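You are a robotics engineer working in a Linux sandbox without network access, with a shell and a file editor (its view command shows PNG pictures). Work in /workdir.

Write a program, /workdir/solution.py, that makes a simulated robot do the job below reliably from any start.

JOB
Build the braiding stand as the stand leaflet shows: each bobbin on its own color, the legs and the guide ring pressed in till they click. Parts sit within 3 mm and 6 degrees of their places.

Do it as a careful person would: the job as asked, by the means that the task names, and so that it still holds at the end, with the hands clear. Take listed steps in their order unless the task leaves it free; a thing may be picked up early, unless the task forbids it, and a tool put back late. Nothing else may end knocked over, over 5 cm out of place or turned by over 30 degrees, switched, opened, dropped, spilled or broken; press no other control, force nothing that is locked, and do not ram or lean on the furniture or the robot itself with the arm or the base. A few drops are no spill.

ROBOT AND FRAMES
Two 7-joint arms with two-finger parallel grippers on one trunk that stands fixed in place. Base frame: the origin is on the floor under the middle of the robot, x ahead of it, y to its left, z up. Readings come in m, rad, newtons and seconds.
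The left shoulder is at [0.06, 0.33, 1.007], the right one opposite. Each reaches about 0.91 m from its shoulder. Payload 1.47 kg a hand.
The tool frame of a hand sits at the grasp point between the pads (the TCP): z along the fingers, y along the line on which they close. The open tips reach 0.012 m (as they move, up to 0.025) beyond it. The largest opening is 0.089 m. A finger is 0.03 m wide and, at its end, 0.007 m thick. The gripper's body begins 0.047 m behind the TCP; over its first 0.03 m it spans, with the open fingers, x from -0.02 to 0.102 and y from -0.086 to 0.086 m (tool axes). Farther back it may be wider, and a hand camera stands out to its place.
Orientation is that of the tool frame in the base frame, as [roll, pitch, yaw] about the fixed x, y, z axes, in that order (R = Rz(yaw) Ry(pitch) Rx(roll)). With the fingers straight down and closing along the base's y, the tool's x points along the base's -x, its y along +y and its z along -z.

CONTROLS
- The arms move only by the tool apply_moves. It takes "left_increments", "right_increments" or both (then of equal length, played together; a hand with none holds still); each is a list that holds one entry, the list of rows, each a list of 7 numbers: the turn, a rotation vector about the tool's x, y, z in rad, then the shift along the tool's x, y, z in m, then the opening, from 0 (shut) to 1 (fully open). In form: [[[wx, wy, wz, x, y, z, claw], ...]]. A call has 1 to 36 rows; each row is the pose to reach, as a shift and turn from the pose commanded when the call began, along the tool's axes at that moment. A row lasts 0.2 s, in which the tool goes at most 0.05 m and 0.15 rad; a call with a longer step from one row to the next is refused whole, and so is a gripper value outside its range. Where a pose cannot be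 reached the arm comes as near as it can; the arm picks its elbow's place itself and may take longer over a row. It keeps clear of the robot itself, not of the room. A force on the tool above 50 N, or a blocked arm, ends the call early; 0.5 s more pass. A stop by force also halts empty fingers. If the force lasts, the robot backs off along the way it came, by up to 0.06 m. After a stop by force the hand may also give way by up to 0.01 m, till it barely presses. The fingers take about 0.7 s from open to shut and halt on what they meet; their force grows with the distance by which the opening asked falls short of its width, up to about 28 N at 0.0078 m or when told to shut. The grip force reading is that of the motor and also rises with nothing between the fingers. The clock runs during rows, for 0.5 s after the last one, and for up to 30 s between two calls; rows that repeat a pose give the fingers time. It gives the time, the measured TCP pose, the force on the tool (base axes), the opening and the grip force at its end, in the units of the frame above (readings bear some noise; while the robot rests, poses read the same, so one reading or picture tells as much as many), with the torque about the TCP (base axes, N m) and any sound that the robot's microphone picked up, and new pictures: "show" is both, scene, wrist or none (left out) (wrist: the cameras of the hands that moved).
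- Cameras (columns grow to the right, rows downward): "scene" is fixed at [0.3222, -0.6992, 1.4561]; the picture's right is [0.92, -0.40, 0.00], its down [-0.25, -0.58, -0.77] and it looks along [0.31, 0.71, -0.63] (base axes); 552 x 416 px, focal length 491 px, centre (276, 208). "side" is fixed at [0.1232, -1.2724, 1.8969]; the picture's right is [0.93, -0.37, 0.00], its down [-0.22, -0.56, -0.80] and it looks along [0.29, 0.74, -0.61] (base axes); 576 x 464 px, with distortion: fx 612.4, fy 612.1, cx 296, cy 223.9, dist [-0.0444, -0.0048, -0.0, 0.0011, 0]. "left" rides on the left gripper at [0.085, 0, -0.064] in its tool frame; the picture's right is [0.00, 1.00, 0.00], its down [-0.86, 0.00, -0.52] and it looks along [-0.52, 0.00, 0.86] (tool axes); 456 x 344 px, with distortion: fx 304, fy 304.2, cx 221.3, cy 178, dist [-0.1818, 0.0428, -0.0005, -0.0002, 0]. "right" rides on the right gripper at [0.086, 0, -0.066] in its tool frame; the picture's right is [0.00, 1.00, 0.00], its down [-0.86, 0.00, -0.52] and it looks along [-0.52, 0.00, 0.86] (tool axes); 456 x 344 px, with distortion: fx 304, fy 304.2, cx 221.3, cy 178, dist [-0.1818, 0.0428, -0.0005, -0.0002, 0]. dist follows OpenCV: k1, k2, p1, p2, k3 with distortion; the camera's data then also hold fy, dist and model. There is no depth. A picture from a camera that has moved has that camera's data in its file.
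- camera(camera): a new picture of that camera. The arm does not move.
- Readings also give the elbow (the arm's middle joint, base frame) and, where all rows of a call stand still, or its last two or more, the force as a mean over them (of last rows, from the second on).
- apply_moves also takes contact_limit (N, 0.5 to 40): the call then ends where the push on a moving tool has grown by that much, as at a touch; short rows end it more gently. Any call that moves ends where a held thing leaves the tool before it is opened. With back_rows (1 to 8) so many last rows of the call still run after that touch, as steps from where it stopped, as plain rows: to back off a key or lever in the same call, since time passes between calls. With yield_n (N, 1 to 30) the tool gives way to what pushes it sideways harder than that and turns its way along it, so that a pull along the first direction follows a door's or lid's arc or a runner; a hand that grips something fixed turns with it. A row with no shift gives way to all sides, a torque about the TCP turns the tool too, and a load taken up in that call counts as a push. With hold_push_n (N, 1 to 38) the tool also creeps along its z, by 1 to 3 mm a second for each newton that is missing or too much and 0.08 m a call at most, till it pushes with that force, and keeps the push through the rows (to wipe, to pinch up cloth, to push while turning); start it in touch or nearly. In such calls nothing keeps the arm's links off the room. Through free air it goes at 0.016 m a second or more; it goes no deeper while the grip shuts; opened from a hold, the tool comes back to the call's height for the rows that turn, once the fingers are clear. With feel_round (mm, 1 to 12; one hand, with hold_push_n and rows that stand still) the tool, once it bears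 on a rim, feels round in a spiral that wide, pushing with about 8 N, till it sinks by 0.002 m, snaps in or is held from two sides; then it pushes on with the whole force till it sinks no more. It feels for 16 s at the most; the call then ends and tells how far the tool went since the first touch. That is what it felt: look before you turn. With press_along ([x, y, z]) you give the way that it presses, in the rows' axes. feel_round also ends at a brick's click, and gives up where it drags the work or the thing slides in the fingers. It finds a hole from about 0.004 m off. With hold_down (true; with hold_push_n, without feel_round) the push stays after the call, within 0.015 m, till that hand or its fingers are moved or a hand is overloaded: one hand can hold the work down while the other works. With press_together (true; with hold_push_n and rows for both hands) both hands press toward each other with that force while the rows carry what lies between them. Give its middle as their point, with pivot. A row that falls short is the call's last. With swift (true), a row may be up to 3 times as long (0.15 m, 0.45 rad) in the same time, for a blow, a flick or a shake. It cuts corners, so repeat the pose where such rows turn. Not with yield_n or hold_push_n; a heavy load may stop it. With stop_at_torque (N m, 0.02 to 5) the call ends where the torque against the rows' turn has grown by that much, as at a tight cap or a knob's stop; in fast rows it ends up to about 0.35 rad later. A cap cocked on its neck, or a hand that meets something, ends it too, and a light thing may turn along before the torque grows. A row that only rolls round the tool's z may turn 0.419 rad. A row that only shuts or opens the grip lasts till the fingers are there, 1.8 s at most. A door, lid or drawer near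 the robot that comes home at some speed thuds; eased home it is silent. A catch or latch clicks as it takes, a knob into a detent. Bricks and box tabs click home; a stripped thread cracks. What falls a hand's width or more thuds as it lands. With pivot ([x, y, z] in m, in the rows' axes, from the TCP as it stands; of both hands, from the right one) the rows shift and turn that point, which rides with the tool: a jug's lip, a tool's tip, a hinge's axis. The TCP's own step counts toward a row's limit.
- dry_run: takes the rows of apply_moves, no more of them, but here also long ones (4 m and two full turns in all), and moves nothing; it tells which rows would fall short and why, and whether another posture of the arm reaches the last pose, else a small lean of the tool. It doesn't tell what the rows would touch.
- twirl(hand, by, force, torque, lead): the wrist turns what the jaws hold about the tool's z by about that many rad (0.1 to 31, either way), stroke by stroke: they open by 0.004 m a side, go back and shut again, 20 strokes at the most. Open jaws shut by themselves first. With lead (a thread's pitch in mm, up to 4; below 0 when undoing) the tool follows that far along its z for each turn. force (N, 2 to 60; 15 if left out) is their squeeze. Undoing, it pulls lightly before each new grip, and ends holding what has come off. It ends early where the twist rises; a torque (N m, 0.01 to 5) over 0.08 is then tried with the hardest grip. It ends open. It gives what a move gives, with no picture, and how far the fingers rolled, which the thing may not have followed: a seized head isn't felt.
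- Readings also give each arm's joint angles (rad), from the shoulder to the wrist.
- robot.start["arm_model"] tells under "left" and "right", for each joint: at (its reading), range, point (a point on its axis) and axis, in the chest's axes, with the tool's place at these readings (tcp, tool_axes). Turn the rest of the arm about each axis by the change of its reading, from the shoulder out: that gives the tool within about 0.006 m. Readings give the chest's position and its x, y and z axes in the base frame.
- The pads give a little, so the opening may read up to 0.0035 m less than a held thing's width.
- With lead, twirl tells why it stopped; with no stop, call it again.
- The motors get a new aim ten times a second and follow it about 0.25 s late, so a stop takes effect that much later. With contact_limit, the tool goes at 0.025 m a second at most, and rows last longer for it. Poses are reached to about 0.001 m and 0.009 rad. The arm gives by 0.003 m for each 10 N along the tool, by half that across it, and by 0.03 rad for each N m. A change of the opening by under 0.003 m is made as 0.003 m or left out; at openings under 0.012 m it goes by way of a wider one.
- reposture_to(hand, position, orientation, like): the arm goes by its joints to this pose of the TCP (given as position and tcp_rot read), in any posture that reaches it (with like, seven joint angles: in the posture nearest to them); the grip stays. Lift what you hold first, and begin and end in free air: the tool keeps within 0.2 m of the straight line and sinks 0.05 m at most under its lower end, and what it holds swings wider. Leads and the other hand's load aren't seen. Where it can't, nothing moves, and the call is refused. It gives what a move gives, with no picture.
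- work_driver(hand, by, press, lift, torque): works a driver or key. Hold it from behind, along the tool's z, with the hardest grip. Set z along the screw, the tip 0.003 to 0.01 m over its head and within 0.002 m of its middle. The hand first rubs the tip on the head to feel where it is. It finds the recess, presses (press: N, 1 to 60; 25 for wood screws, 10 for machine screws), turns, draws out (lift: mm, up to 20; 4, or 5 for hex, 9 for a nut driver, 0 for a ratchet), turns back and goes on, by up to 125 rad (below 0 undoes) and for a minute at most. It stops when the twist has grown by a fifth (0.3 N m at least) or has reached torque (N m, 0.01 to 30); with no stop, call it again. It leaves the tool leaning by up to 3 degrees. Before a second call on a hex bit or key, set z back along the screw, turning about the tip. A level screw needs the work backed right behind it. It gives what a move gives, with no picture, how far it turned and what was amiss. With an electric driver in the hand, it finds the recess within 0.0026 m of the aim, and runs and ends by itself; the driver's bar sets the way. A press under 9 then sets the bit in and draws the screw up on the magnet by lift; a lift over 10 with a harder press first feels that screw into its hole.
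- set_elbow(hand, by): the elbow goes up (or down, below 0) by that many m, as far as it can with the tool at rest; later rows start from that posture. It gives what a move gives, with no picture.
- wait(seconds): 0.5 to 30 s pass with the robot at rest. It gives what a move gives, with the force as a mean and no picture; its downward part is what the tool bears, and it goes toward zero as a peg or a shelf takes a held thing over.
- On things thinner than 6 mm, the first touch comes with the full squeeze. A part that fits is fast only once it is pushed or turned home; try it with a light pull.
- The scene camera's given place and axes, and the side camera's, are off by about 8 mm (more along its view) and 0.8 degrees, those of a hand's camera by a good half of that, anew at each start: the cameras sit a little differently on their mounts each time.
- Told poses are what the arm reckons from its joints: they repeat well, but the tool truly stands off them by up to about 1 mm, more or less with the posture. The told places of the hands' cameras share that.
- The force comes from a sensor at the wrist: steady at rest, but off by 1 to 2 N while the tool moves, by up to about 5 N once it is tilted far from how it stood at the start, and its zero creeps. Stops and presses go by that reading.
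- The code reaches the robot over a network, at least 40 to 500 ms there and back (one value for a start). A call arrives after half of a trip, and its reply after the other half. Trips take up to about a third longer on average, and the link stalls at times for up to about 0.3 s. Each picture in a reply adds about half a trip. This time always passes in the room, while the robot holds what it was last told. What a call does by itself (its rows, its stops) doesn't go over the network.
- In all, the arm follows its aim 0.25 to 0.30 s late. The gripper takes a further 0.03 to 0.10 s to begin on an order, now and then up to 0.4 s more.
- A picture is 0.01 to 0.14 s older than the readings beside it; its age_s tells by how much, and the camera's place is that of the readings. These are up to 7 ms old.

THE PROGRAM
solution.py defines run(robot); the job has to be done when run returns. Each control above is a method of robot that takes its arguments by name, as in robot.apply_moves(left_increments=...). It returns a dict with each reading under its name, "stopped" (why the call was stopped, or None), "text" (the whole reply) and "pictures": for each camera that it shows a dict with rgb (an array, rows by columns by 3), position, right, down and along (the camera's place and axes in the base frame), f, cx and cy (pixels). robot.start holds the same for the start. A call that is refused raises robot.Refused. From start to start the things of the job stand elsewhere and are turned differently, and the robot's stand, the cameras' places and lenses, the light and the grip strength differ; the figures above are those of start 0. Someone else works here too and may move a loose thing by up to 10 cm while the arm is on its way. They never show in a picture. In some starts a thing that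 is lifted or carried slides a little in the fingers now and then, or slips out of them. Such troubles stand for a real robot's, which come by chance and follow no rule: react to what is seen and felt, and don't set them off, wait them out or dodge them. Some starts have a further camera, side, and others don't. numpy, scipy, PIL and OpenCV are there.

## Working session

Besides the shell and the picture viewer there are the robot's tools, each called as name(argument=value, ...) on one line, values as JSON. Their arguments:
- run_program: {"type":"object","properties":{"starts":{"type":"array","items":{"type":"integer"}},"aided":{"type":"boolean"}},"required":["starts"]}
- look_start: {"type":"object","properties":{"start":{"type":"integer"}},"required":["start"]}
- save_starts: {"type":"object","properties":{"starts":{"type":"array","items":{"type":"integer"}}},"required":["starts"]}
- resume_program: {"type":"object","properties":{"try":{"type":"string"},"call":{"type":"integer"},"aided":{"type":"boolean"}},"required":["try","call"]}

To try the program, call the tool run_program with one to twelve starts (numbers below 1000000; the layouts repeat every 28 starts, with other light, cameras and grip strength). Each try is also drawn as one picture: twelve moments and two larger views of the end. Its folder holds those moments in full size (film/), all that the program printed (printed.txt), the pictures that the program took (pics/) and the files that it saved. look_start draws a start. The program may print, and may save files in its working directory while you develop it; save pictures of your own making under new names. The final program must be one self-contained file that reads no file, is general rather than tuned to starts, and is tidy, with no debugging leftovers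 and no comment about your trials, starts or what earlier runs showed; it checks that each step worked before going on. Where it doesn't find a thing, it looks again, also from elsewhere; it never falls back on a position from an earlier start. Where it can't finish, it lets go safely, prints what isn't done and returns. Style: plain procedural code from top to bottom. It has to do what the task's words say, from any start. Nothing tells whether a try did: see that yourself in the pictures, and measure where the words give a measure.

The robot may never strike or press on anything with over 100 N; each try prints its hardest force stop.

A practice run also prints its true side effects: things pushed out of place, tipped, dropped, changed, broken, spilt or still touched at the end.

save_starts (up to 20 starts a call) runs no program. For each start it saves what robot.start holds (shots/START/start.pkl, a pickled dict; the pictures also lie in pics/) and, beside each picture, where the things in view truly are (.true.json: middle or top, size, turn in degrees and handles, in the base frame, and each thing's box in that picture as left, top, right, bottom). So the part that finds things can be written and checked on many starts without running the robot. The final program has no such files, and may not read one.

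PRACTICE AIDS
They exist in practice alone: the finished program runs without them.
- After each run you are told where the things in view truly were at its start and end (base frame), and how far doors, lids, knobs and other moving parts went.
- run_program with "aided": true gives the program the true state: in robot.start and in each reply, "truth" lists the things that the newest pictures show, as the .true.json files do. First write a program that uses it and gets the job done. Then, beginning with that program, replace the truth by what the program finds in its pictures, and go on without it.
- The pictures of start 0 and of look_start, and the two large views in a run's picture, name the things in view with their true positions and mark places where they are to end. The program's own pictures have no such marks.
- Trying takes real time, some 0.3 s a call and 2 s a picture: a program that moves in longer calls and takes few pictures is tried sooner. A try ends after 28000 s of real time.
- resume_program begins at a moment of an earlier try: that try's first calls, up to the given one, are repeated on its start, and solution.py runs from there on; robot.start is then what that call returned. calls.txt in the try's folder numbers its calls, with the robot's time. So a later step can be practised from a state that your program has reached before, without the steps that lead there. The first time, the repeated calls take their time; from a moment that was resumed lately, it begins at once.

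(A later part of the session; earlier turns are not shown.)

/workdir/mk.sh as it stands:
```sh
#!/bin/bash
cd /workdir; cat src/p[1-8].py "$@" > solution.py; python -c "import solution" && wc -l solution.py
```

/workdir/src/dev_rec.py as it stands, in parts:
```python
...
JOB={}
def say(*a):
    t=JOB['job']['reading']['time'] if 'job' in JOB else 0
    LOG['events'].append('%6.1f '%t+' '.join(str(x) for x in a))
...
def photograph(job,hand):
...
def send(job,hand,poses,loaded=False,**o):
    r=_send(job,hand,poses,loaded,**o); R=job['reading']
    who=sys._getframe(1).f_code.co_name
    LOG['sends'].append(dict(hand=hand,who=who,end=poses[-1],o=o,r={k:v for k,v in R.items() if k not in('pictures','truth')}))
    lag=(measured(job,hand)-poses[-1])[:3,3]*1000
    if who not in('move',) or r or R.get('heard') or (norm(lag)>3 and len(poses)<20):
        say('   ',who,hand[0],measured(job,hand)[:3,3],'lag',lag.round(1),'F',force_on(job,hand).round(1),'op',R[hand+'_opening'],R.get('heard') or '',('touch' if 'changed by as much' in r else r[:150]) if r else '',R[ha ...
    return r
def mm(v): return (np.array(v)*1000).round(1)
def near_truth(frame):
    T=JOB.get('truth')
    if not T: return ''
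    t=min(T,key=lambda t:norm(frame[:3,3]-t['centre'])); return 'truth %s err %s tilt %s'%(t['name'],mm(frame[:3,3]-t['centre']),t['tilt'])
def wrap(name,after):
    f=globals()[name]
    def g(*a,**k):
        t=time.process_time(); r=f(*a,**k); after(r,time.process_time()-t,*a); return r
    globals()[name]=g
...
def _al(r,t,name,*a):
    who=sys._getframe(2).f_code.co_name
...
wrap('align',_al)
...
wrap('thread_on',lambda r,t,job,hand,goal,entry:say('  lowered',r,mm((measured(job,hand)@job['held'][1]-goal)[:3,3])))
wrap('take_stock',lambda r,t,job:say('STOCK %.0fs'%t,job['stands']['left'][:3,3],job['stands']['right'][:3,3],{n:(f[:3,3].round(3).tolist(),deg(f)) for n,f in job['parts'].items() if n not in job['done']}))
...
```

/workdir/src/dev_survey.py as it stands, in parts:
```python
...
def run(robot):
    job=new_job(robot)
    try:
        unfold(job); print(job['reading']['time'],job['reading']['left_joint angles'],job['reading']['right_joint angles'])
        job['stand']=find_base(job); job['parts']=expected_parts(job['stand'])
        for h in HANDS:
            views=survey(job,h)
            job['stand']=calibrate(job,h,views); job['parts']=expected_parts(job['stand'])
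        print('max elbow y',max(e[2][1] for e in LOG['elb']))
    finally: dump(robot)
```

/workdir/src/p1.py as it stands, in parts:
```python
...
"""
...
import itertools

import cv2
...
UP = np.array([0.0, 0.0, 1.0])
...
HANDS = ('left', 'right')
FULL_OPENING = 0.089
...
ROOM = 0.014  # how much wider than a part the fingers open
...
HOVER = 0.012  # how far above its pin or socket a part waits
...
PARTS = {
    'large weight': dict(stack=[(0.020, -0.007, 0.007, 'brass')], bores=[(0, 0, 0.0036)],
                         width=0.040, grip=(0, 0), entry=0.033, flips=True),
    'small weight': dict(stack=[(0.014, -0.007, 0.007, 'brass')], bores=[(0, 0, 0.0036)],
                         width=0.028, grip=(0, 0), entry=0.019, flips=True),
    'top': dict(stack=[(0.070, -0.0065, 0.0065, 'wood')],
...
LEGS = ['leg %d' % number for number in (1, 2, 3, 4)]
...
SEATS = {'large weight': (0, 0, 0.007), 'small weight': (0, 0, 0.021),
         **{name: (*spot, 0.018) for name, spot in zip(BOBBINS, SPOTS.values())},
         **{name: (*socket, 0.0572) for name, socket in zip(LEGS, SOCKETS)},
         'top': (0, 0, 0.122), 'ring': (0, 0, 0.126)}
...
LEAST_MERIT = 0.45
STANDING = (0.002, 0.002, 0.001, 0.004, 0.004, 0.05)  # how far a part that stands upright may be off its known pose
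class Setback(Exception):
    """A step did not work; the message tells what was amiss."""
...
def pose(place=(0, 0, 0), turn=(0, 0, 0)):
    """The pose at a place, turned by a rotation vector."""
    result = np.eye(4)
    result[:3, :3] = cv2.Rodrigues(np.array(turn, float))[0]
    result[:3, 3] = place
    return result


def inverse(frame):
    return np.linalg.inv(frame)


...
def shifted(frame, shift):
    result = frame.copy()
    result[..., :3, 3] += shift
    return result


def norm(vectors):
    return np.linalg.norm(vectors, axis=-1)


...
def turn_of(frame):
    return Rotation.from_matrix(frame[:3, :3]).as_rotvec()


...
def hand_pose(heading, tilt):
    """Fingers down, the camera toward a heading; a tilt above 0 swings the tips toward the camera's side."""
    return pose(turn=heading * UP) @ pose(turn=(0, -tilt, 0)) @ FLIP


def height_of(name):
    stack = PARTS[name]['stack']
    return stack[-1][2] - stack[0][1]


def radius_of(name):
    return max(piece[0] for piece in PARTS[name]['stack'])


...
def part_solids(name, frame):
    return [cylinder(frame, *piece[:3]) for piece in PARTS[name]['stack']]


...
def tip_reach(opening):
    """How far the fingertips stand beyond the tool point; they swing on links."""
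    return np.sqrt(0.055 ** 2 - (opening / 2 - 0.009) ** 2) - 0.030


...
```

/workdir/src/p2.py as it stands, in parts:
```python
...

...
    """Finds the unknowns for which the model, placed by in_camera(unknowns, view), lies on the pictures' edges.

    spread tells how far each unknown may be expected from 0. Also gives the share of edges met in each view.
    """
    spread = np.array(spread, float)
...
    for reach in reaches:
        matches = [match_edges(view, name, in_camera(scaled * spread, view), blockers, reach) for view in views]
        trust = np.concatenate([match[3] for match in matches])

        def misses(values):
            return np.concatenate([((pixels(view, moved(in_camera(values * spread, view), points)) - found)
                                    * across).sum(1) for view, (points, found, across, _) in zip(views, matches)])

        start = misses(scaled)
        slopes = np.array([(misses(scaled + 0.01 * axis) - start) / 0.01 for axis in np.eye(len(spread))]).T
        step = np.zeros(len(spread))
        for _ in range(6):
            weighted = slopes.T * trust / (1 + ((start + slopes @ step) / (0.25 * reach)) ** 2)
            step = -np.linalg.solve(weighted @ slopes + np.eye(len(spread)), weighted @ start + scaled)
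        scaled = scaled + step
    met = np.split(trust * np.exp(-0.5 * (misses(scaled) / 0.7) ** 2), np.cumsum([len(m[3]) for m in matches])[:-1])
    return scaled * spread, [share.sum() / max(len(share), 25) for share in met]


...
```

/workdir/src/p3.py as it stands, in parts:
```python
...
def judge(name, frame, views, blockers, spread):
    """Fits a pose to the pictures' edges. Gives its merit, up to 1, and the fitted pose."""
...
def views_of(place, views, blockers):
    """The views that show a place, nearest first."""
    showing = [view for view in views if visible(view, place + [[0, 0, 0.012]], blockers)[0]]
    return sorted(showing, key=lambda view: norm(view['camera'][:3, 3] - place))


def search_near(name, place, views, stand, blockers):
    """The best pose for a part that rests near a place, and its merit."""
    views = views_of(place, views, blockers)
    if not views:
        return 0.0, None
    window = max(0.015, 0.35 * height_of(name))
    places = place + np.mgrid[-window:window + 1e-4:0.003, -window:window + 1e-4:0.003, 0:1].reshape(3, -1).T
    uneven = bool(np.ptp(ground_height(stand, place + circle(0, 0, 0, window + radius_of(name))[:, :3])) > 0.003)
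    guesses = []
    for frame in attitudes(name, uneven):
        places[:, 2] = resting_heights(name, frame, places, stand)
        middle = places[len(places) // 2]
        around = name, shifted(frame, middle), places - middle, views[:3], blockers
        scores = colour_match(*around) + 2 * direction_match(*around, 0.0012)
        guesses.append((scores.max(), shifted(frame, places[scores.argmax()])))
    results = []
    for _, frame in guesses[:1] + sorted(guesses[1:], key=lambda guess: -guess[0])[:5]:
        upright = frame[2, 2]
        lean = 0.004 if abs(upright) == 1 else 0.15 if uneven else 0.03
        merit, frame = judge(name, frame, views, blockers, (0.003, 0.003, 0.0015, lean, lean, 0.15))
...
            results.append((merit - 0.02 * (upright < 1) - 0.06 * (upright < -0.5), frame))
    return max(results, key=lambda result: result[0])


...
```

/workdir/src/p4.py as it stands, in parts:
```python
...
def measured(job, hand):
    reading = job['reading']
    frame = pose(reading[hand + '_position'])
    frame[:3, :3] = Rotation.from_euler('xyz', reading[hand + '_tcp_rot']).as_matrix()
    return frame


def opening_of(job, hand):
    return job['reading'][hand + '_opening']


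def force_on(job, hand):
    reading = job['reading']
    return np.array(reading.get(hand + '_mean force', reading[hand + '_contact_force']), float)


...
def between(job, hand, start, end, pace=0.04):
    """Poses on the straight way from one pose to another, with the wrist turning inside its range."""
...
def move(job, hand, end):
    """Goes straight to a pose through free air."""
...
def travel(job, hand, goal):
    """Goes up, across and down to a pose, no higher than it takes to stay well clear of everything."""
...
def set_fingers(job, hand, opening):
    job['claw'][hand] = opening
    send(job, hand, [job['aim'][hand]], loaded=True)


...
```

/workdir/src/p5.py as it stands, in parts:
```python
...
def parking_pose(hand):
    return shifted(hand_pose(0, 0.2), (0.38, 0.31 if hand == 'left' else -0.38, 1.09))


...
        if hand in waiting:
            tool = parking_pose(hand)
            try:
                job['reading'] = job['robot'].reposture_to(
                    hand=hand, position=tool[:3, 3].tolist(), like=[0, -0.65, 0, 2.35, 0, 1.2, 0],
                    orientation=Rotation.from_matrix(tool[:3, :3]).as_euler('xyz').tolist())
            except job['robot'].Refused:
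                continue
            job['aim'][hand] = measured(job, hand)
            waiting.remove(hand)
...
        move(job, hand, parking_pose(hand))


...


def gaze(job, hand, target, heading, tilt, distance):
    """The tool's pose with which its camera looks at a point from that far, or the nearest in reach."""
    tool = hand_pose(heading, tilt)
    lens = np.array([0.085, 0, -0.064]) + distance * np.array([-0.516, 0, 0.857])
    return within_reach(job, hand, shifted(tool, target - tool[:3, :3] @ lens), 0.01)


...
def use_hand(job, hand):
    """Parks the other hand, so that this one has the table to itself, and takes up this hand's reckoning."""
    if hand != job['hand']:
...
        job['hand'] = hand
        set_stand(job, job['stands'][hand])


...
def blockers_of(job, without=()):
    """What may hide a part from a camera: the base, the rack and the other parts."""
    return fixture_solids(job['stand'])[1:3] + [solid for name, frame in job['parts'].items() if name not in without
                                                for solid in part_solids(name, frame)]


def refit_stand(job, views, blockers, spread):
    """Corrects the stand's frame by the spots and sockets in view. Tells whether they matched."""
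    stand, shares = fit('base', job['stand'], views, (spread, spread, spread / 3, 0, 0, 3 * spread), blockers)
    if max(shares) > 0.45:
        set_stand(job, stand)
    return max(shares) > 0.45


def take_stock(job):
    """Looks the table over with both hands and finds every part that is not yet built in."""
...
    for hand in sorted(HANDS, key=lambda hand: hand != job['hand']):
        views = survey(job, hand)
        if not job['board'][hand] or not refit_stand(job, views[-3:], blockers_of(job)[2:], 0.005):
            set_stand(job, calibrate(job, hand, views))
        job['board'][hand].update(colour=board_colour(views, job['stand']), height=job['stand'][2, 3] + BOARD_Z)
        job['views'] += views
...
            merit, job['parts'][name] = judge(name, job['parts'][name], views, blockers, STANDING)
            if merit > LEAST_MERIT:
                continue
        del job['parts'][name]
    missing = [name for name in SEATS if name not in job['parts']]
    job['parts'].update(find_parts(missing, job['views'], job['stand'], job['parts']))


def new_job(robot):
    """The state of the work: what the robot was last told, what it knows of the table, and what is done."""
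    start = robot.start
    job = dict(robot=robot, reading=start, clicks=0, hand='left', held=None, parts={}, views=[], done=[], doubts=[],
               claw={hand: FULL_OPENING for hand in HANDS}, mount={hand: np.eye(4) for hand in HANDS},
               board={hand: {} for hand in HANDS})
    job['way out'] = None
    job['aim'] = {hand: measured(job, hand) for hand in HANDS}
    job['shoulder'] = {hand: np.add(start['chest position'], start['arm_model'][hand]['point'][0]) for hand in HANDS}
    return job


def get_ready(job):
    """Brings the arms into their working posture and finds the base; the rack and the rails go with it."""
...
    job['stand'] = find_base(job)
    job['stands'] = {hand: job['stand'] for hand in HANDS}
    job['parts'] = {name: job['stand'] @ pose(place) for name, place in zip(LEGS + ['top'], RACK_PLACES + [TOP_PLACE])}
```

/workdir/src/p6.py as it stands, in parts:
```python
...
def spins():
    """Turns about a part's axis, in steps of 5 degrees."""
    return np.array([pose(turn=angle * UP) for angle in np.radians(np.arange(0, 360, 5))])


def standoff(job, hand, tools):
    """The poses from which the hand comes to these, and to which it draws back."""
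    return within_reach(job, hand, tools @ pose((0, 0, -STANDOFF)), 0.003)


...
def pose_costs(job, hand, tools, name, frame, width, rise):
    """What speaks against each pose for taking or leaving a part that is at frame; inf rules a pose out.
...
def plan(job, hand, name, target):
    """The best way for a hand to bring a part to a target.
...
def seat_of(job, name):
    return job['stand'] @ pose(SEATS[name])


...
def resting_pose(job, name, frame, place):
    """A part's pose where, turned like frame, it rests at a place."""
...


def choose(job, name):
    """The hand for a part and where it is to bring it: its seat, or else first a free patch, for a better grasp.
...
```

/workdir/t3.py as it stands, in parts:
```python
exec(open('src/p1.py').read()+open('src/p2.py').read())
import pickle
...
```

View /workdir/v/m.png

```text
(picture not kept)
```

```bash
cd /workdir && python - <<'E'
p='src/p2.py'; s=open(p).read()
s=s.replace("def align(name, views, in_camera, spread, blockers, reaches):","def align(name, views, in_camera, spread, blockers, reaches, first=0.0):")
s=s.replace("    scaled = np.zeros(len(spread))\n    for reach","    scaled = first / (spread + 1e-12)\n    for reach")
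open(p,'w').write(s)

p='src/p3.py'; s=open(p).read()
s=s.replace('''        results.append((merit - 0.02 * (upright < 1) - 0.06 * (upright < -0.5), frame))
''','''        if abs(upright) == 1 or abs(frame[2, 2]) < 0.99 or name == 'top':
            results.append((merit - 0.02 * (upright < 1) - 0.06 * (upright < -0.5), frame))
''')
open(p,'w').write(s)

p='src/p5.py'; s=open(p).read()
old=s[s.index("def unfold"):s.index("def gaze")]
new='''def unfold(job, hands):
    """Takes arms by their joints into the resting posture: elbow up, wrist in the middle of its range."""
    waiting = list(hands)
    for hand in hands * 2:
        if hand in waiting:
            tool = parking_pose(hand)
            try:
                job['reading'] = job['robot'].reposture_to(
                    hand=hand, position=tool[:3, 3].tolist(), like=[0, -0.65, 0, 2.35, 0, 1.2, 0],
                    orientation=Rotation.from_matrix(tool[:3, :3]).as_euler('xyz').tolist())
            except job['robot'].Refused:
                continue
            job['aim'][hand] = measured(job, hand)
            waiting.remove(hand)
    for hand in hands:
        move(job, hand, parking_pose(hand))


def park(job, hand):
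    """Takes a hand off the table and unwinds its arm if the joints have drifted."""
    travel(job, hand, parking_pose(hand))
    if np.abs(job['reading'][hand + '_joint angles'][::2]).max() > 1:
        unfold(job, [hand])


'''
s=s.replace(old,new)
s=s.replace("        travel(job, job['hand'], parking_pose(job['hand']))\n","        park(job, job['hand'])\n")
s=s.replace("    unfold(job)\n","    unfold(job, HANDS)\n")
open(p,'w').write(s)
E
cat > src/p7.py <<'E'
# ---------------------------------------------------------------- handling

def feel_to(job, hand, end, pace=0.004):
    """Goes slowly to a pose and stops at a touch. Gives how far short it ended."""
    for _ in range(3):
        poses = between(job, hand, job['aim'][hand], end, pace)
        if send(job, hand, poses[:30], contact_limit=4) or len(poses) <= 30:
            break
    return norm((measured(job, hand) - end)[:3, 3])


def bear_down(job, hand, zero, force, depth):
    """Presses straight down, up to a click, that force or that depth, and then takes the load off.

    The arm gives sideways under load, so each step steers against the drift and the side force.
    """
    start, aim, clicks = measured(job, hand), job['aim'][hand], job['clicks']
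    for _ in range(30):
        load, now = force_on(job, hand) - zero, measured(job, hand)
        if job['clicks'] > clicks or load[2] > force or now[2, 3] < start[2, 3] - depth:
            break
        step = 0.7 * (start - now)[:3, 3] + 0.0003 * load
        step[2] = -min(0.0035, 0.0015 + (force - load[2]) / 3000)
        ahead = shifted(job['aim'][hand], step) @ pose(turn=0.7 * turn_of(inverse(now) @ start))
        if send(job, hand, [ahead] * 2, loaded=True):
            break
    back = shifted(aim, (measured(job, hand) - start)[2, 3] * UP)
    send(job, hand, between(job, hand, job['aim'][hand], back, 0.008), loaded=True)


def look_again(job, hand, name):
    """Renews a part's pose from a close picture. Tells whether it was still where it was thought to be."""
    known, close, blockers = job['parts'][name], photograph(job, hand), blockers_of(job, [name])
    merit, frame = judge(name, known, [close], blockers, STANDING)
    if merit < LEAST_MERIT or name not in LEGS + ['top']:
        merit, frame = search_near(name, known[:3, 3], [close], job['stand'], blockers)
        if merit < LEAST_MERIT - 0.1:
            raise Setback('it is no longer where it was seen')
        if norm((frame - known)[:3, 3]) < 0.006 and name not in job['moved']:
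            merit, frame = search_near(name, frame[:3, 3], [close] + job['views'], job['stand'], blockers)
        else:
            job['moved'].add(name)
    job['parts'][name] = frame
    return norm((frame - known)[:3, 3]) < 0.01


def holds(job, hand, name):
    return abs(opening_of(job, hand) - PARTS[name]['width'] + 0.001) < 0.004


def check_hold(job, hand, name):
    if not holds(job, hand, name):
        raise Setback('the fingers stand at %.1f mm' % (1000 * opening_of(job, hand)))


def pick_up(job, hand, name, target):
    """Takes a part and lifts it; its target is its seat where None. Gives the pose in which to leave it."""
    confirmed = False
    for _ in range(4):
        cost, frame, tool, goal = plan(job, hand, name, seat_of(job, name) if target is None else target)
        if cost == np.inf:
            raise Setback('no grasp was found')
        set_fingers(job, hand, PARTS[name]['width'] + ROOM)
        travel(job, hand, standoff(job, hand, tool))
        if confirmed:
            break
        confirmed = look_again(job, hand, name)
    else:
        raise Setback('it did not stay in one place')
    job['way out'] = job['aim'][hand]
    if feel_to(job, hand, tool) > 0.004:
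        raise Setback('the fingers touched something on their way to it')
    set_fingers(job, hand, 0)
    check_hold(job, hand, name)
    lag = (inverse(tool) @ measured(job, hand))[:3, 3] * (1, 0, 1)  # the fingers centre the part along y
    job['held'] = name, shifted(inverse(tool) @ frame, -lag)
    job['origin'], job['way out'] = inverse(job['stand']) @ frame, None
    move(job, hand, shifted(measured(job, hand), 0.03 * UP))
    check_hold(job, hand, name)
    return goal


def look_in_hand(job, hand):
    """Takes a picture from which it corrects both how the part sits in the fingers and where the stand is."""
    (name, grasp), view, tool = job['held'], photograph(job, hand), measured(job, hand)
    pinch = pose((0, 0, tip_reach(PARTS[name]['width']) - 0.008))
    size = np.array([radius_of(name), radius_of(name), height_of(name) / 2])

    def slid(change):
        return pinch @ pose(change[:3], change[3:6]) @ inverse(pinch) @ grasp

    def in_camera(change, view):  # the last two unknowns allow for chamfered edges
        return inverse(view['camera']) @ tool @ slid(change) @ np.diag([*(1 + change[[6, 6, 7]] / size), 1])

    results = []
    for slide, swing in itertools.product((0, -0.003, 0.003, -0.006, 0.006), (0, -0.04, 0.04, -0.1, 0.1, -0.2, 0.2)):
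        spread = (0.0015, 0.0005, 0.0007 + abs(slide), 0.004, 0.015 + abs(swing), 0.004, 0.0003, 0.0003)
        change, (share,) = align(name, [view], in_camera, spread, [], (5, 3, 2, 2),
                                 np.array([0, 0, slide, 0, swing, 0, 0, 0]))
        results.append((share - 0.08 * bool(slide or swing), change))
    share, change = max(results, key=lambda result: result[0])
    if share > 0.3:
        job['held'] = name, slid(change)
    refit_stand(job, [view], blockers_of(job, [name])[2:] + part_solids(name, tool @ job['held'][1]), 0.0015)


def thread_on(job, hand, goal, entry):
    """Lowers the held part onto its pin or into its socket, which begins at entry above the goal.

    Where it meets the rim, it lifts and tries again a little to the side, in a widening spiral.
    Tells whether it went all the way down.
    """
    name, grasp = job['held']
    tool, proud = goal @ inverse(grasp), PARTS[name].get('proud', 0)
    rim, zero = entry, force_on(job, hand)

    def gap():
        return (measured(job, hand) - tool)[2, 3]

    for count in range(16):
        aside = 0.00075 * np.sqrt(count) * np.array([np.cos(2.4 * count), np.sin(2.4 * count), 0])
        move(job, hand, shifted(tool, aside + (rim + 0.0035) * UP))
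        feel_to(job, hand, shifted(tool, aside + (min(rim, entry) - 0.006) * UP), 0.0025)
        if gap() < min(rim, entry) - 0.0035:
            bear_down(job, hand, zero, 15 if name in LEGS else 6, gap() + 0.004)
            return gap() < proud + 0.0035
        rim = max(gap(), entry - 0.002)
    return False


def let_go(job, hand, frame):
    """Opens the fingers, leaves the part at frame and draws back."""
    name = job['held'][0]
    set_fingers(job, hand, PARTS[name]['width'] + ROOM)
    job['parts'][name], job['held'] = frame, None
    move(job, hand, standoff(job, hand, measured(job, hand)))


def put_down(job, hand, goal):
    """Leaves the held part standing or lying free."""
    name, grasp = job['held']
    travel(job, hand, shifted(goal @ inverse(grasp), 0.025 * UP))
    feel_to(job, hand, shifted(goal @ inverse(grasp), -0.004 * UP))
    rights_itself = goal[2, 2] > 0.8
    job['moved'].add(name)
    let_go(job, hand, resting_pose(job, name, np.eye(4), goal[:3, 3]) if rights_itself else goal)


def insert(job, hand, on_stand, entry):
    """Brings the held part onto a pin or into a socket, at a pose in the stand's frame, and leaves it there."""
    name = job['held'][0]

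    def hover():
        return shifted(job['stand'] @ on_stand @ inverse(job['held'][1]), (entry + HOVER) * UP)

    travel(job, hand, hover())
    for _ in range(3):
        check_hold(job, hand, name)
        look_in_hand(job, hand)
        move(job, hand, hover())
        if thread_on(job, hand, job['stand'] @ on_stand, entry):
            check_hold(job, hand, name)
            let_go(job, hand, job['stand'] @ on_stand)
            return
        move(job, hand, hover())
    raise Setback('it did not go into its seat')


def press_home(job, hand, name):
    """Presses a part down with the fingertips till it clicks: a leg on its shoulder, the ring on its flange."""
    seat, clicks, is_leg = seat_of(job, name), job['clicks'], name in LEGS
    opening, height = (0.007, 0.058) if is_leg else (0.038, 0.0105)
    tools = []
    for lean in np.radians(np.arange(-30, 31, 5)):
        edge = (0, 0, -0.007 * np.tan(abs(lean))) if is_leg else (0.012 * np.sign(lean), 0, 0)
        tools.append(pose((0, 0, height + PARTS[name]['proud'] + 0.004)) @ hand_pose(0, lean)
                     @ pose(edge - tip_reach(opening) * UP))
    tools = (seat @ spins()[:, None] @ np.array(tools)).reshape(-1, 4, 4)
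    costs = pose_costs(job, hand, tools, name, seat, opening, 0.01) + 8 * (1 + tools[:, 2, 2])
    if costs.min() == np.inf:
        raise Setback('no way to press it was found')
    tool = tools[costs.argmin()]
    set_fingers(job, hand, opening + ROOM * is_leg)
    travel(job, hand, (tool + standoff(job, hand, tool)) / 2)
    job['way out'] = standoff(job, hand, tool)
    feel_to(job, hand, tool)
    zero = force_on(job, hand)
    if is_leg:
        set_fingers(job, hand, 0)
    feel_to(job, hand, shifted(measured(job, hand), -0.012 * UP))
    if job['clicks'] == clicks:
        bear_down(job, hand, zero, 42, 0.008)
    set_fingers(job, hand, opening + ROOM * is_leg)
    move(job, hand, job['way out'])
    job['way out'] = None


def in_seat(job, name, views):
    """Whether the pictures show a part in its seat."""
    seat = seat_of(job, name)
    merit, frame = judge(name, seat, views, blockers_of(job, [name]), STANDING)
    return merit > 0.3 and norm((frame - seat)[:3, 3]) < 0.005


# ---------------------------------------------------------------- the job

def build_in(job, name):
    """Does one step of the leaflet, or else sets the part down where it can be grasped better."""
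    if name not in job['parts']:
        raise Setback('it was not found')
    clicks = job['clicks']
    if norm((job['parts'][name] - seat_of(job, name))[:3, 3]) > 0.006:
        hand, target = choose(job, name)
        use_hand(job, hand)
        goal = pick_up(job, hand, name, target)
        if target is not None:
            put_down(job, hand, goal)
            return
        clicks = job['clicks']
        insert(job, hand, inverse(job['stand']) @ goal, PARTS[name]['entry'])
        if not in_seat(job, name, [photograph(job, hand)]):
            raise Setback('the picture does not show it in its seat')
    if 'proud' in PARTS[name]:
        for _ in range(3):
            if job['clicks'] == clicks:
                press_home(job, job['hand'], name)
        if job['clicks'] == clicks:
            job['doubts'].append('no click was heard from the ' + name)
    job['done'].append(name)


def free_hand(job):
    """After a setback: puts what the hand still holds back where it came from, and draws the hand clear."""
    hand = job['hand']
    if job['held'] and holds(job, hand, job['held'][0]):
        name, origin = job['held'][0], job['origin']
        try:
            if name in LEGS and origin[2, 2] > 0.9:
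                insert(job, hand, origin, 0.0145)
            else:
                put_down(job, hand, job['stand'] @ origin)
        except Setback as setback:
            print('the %s could not be put back: %s' % (name, setback))
            feel_to(job, hand, shifted(job['aim'][hand], -0.3 * UP))
            let_go(job, hand, measured(job, hand) @ job['held'][1])
    job['held'] = None
    set_fingers(job, hand, min(opening_of(job, hand) + ROOM * (job['claw'][hand] == 0), FULL_OPENING))
    way_out, job['way out'] = job['way out'], None
    move(job, hand, standoff(job, hand, job['aim'][hand]) if way_out is None else way_out)


def run(robot):
    job, setbacks, lost = new_job(robot), 0, True
    try:
        get_ready(job)
    except Setback as setback:
        print('not done: nothing was built, as', setback)
        return
    for name in SEATS:
        for _ in range(8):
            if name in job['done'] or setbacks > 12:
                break
            try:
                if lost:
                    take_stock(job)
                    lost = False
                build_in(job, name)
            except (Setback, robot.Refused) as setback:
                print('%s: %s' % (name, setback))
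                setbacks, lost = setbacks + 1, True
                with contextlib.suppress(Setback, robot.Refused):
                    free_hand(job)
        if name not in job['done']:
            print('not done:', ', '.join(name for name in SEATS if name not in job['done']))
            break
    with contextlib.suppress(Setback, robot.Refused):
        park(job, job['hand'])
    for doubt in job['doubts']:
        print('not confirmed:', doubt)
E
python - <<'E'
p='/workdir/src/p1.py'; s=open(p).read()
s=s.replace("import itertools\n","import contextlib\nimport itertools\n"); open(p,'w').write(s)
p='/workdir/src/p5.py'; s=open(p).read()
s=s.replace("    job['views'] = []\n    for hand in sorted","    job['views'], job['moved'] = [], set()\n    for hand in sorted")
s=s.replace("views=[], done=[],","views=[], done=[], doubts=[],")
s=s.replace("    job['aim'] = {hand: measured","    job['way out'] = None\n    job['aim'] = {hand: measured")
s=s.replace('''    for name in set(job['parts']) - set(job['done']):
        blockers = blockers_of(job, [name])
        views = views_of(job['parts'][name][:3, 3], job['views'], blockers)
        if name in LEGS + ['top'] and views:
''','''    for name in [name for name in job['parts'] if name not in job['done']]:
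        blockers, place = blockers_of(job, [name]), job['parts'][name][:3, 3]
        views = views_of(place + (height_of(name) / 2 - 0.01) * UP, job['views'], blockers)
        if views and (name in LEGS + ['top'] or norm(place - seat_of(job, name)[:3, 3]) < 0.006):
''')
open(p,'w').write(s)
p='/workdir/src/dev_rec.py'; s=open(p).read()
s=s.replace("""wrap('lower_onto',lambda r,t,job,hand,goal,entry:say('  lowered',r[0],""","""wrap('thread_on',lambda r,t,job,hand,goal,entry:say('  lowered',r,""")
s=s.replace("""    if who in('look_in_hand','calibrate') or name=='base': say('  align',who,name,mm(r[0]),np.round(r[1],2))
""","""    if who=='look_in_hand': JOB.setdefault('ih',[]).append((r[1][0],r[0]))
    elif name=='base': say('  align',who,name,mm(r[0]),np.round(r[1],2))
""")
s=s.replace("""wrap('look_in_hand',lambda r,t,job,hand:say('  in hand',near_truth(measured(job,hand)@job['held'][1]),'stand',job['stand'][:3,3]))""",
"""def _ih(r,t,job,hand):
    R=JOB.pop('ih'); b=max(R[1:],key=lambda x:x[0])
    say('  in hand %.2f'%R[0][0],mm(R[0][1][:5]),'alt %.2f'%b[0],mm(b[1][:5]),'TAKEN' if b[0]-.08>R[0][0] else '',near_truth(measured(job,hand)@job['held'][1]))
wrap('look_in_hand',_ih)""")
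s=s.replace("(r or '')[:110]","('touch' if 'changed by as much' in r else r[:150]) if r else ''")
open(p,'w').write(s)
E
./mk.sh src/dev_rec.py
```

```text
1425 solution.py
```

run_program(starts=[0,3], aided=true)

```text
start 0: the program ran to its end; ended at 695 s after 473 calls; force stops 0; side effects: none; picture: runs/016_start0/film.png
truly, at the start (base frame, m): large counterweight middle [0.556, -0.073, 0.755], turned -117.0 degrees; small counterweight middle [0.499, -0.291, 0.755], turned -81.0 degrees; wound bobbin middle [0.831, 0.271, 0.758], turned -146.0 degrees; wound bobbin middle [0.493, 0.225, 0.766], turned 153.0 degrees; wound bobbin middle [0.65, 0.323, 0.766], turned 125.0 degrees; wound bobbin middle [0.805, 0.164, 0.766], turned -99.0 degrees; round stand top middle [0.71, -0.21, 0.77], turned -90.0 degrees; stand leg middle [0.56, 0.185, 0.823], turned -90.0 degrees; stand leg middle [0.62, 0.185, 0.823], turned -90.0 degrees; stand leg middle [0.68, 0.185, 0.823], turned -90.0 degrees; stand leg middle [0.74, 0.185, 0.823], turned -90.0 degrees; guide ring middle [0.746, -0.338, 0.75], turned 68.0 degrees; stand parts board middle [0.65, 0.015, 0.753], turned -90.0 degrees; stand base middle [0.69, 0.015, 0.776], turned -90.0 degrees
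truly, at the end (base frame, m): large counterweight middle [0.691, 0.015, 0.778], turned -138.0 degrees; small counterweight middle [0.69, 0.015, 0.792], turned -91.0 degrees; wound bobbin middle [0.69, -0.052, 0.789], turned 164.0 degrees; wound bobbin middle [0.757, 0.015, 0.789], turned 157.0 degrees; wound bobbin middle [0.624, 0.015, 0.789], turned 79.0 degrees; wound bobbin middle [0.689, 0.081, 0.789], turned -114.0 degrees; round stand top middle [0.69, 0.016, 0.893], turned 0.0 degrees; stand leg middle [0.726, -0.021, 0.828], turned -95.0 degrees; stand leg middle [0.726, 0.051, 0.828], turned -109.0 degrees; stand leg middle [0.654, -0.021, 0.828], turned -106.0 degrees; stand leg middle [0.654, 0.051, 0.828], turned -102.0 degrees; guide ring middle [0.69, 0.016, 0.899], turned 52.0 degrees

start 3: the program ran to its end; ended at 2005 s after 830 calls; force stops 1, the hardest at 50 N; side effects: none; picture: runs/016_start3/film.png
truly, at the start (base frame, m): large counterweight middle [0.576, -0.036, 0.755], turned -94.0 degrees; small counterweight middle [0.652, -0.208, 0.755], turned -174.0 degrees; wound bobbin middle [0.635, 0.304, 0.766], turned 71.0 degrees; wound bobbin middle [0.693, 0.425, 0.755], turned -7.0 degrees; wound bobbin middle [0.563, 0.381, 0.766], turned -32.0 degrees; wound bobbin middle [0.723, 0.294, 0.766], turned -40.0 degrees; round stand top middle [0.76, -0.16, 0.77], turned -90.0 degrees; stand leg middle [0.61, 0.235, 0.823], turned -90.0 degrees; stand leg middle [0.67, 0.235, 0.823], turned -90.0 degrees; stand leg middle [0.73, 0.235, 0.823], turned -90.0 degrees; stand leg middle [0.79, 0.235, 0.823], turned -90.0 degrees; guide ring middle [0.526, -0.278, 0.754], turned 8.0 degrees
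truly, at the end (base frame, m): large counterweight middle [0.741, 0.064, 0.778], turned -105.0 degrees; small counterweight middle [0.74, 0.065, 0.792], turned -94.0 degrees; wound bobbin middle [0.641, 0.684, 0.755], turned -90.0 degrees; wound bobbin middle [0.806, 0.064, 0.789], turned -125.0 degrees; wound bobbin middle [0.674, 0.064, 0.789], turned -42.0 degrees; wound bobbin middle [0.74, 0.13, 0.789], turned 23.0 degrees; round stand top middle [0.76, -0.16, 0.77], turned -90.0 degrees; stand leg middle [0.61, 0.235, 0.823], turned -90.0 degrees; stand leg middle [0.67, 0.235, 0.823], turned -90.0 degrees; stand leg middle [0.741, 0.224, 0.823], turned -101.0 degrees; stand leg middle [0.79, 0.235, 0.823], turned -90.0 degrees; guide ring middle [0.526, -0.279, 0.754], turned 8.0 degrees
red bobbin: it did not go into its seat
red bobbin: it did not go into its seat
green bobbin: stopped in row 1 (left hand): the held thing left the tool; the commanded pose is now the measured one
green bobbin: stopped in row 1 (left hand): the held thing left the tool; the commanded pose is now the measured one
blue bobbin: stopped in row 3 (left hand): the held thing left the tool; the commanded pose is now the measured one
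blue bobbin: it was not found
blue bobbin: it was not found
blue bobbin: it was not found
blue bobbin: it was not found
blue bobbin: it was not found
blue bobbin: it was not found
blue bobbin: it was not found
not done: blue bobbin, leg 1, leg 2, leg 3, leg 4, top, ring
```

```bash
cd /workdir; ls; ls runs | tail -8; wc -l src/*.py; cat runs/016_start3/printed.txt; wc runs/016_start3/log.txt
```

```text
body.py
cal0.npy
colours.pkl
d2.py
dev.py
kin.py
layouts
lib0.py
lib1.py
m1.py
m2.py
m3.py
mk.sh
mont.py
pics
runs
shots
solution.py
src
start0
t1.py
t10.py
t11.py
t2.py
t3.py
t4.py
t5.py
t6.py
t7.py
t8.py
t9.py
tr.py
v
vis0.py
014_start35
014_start36
014_start37
014_start38
014_start39
015_start0
016_start0
016_start3
   36 src/dev_collect.py
   79 src/dev_rec.py
   16 src/dev_survey.py
  230 src/p1.py
  183 src/p2.py
  186 src/p3.py
  165 src/p4.py
  174 src/p5.py
  129 src/p6.py
  279 src/p7.py
 1477 total
red bobbin: it did not go into its seat
red bobbin: it did not go into its seat
green bobbin: stopped in row 1 (left hand): the held thing left the tool; the commanded pose is now the measured one
green bobbin: stopped in row 1 (left hand): the held thing left the tool; the commanded pose is now the measured one
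blue bobbin: stopped in row 3 (left hand): the held thing left the tool; the commanded pose is now the measured one
blue bobbin: it was not found
blue bobbin: it was not found
blue bobbin: it was not found
blue bobbin: it was not found
blue bobbin: it was not found
blue bobbin: it was not found
blue bobbin: it was not found
not done: blue bobbin, leg 1, leg 2, leg 3, leg 4, top, ring
  409  6484 37172 runs/016_start3/log.txt
```

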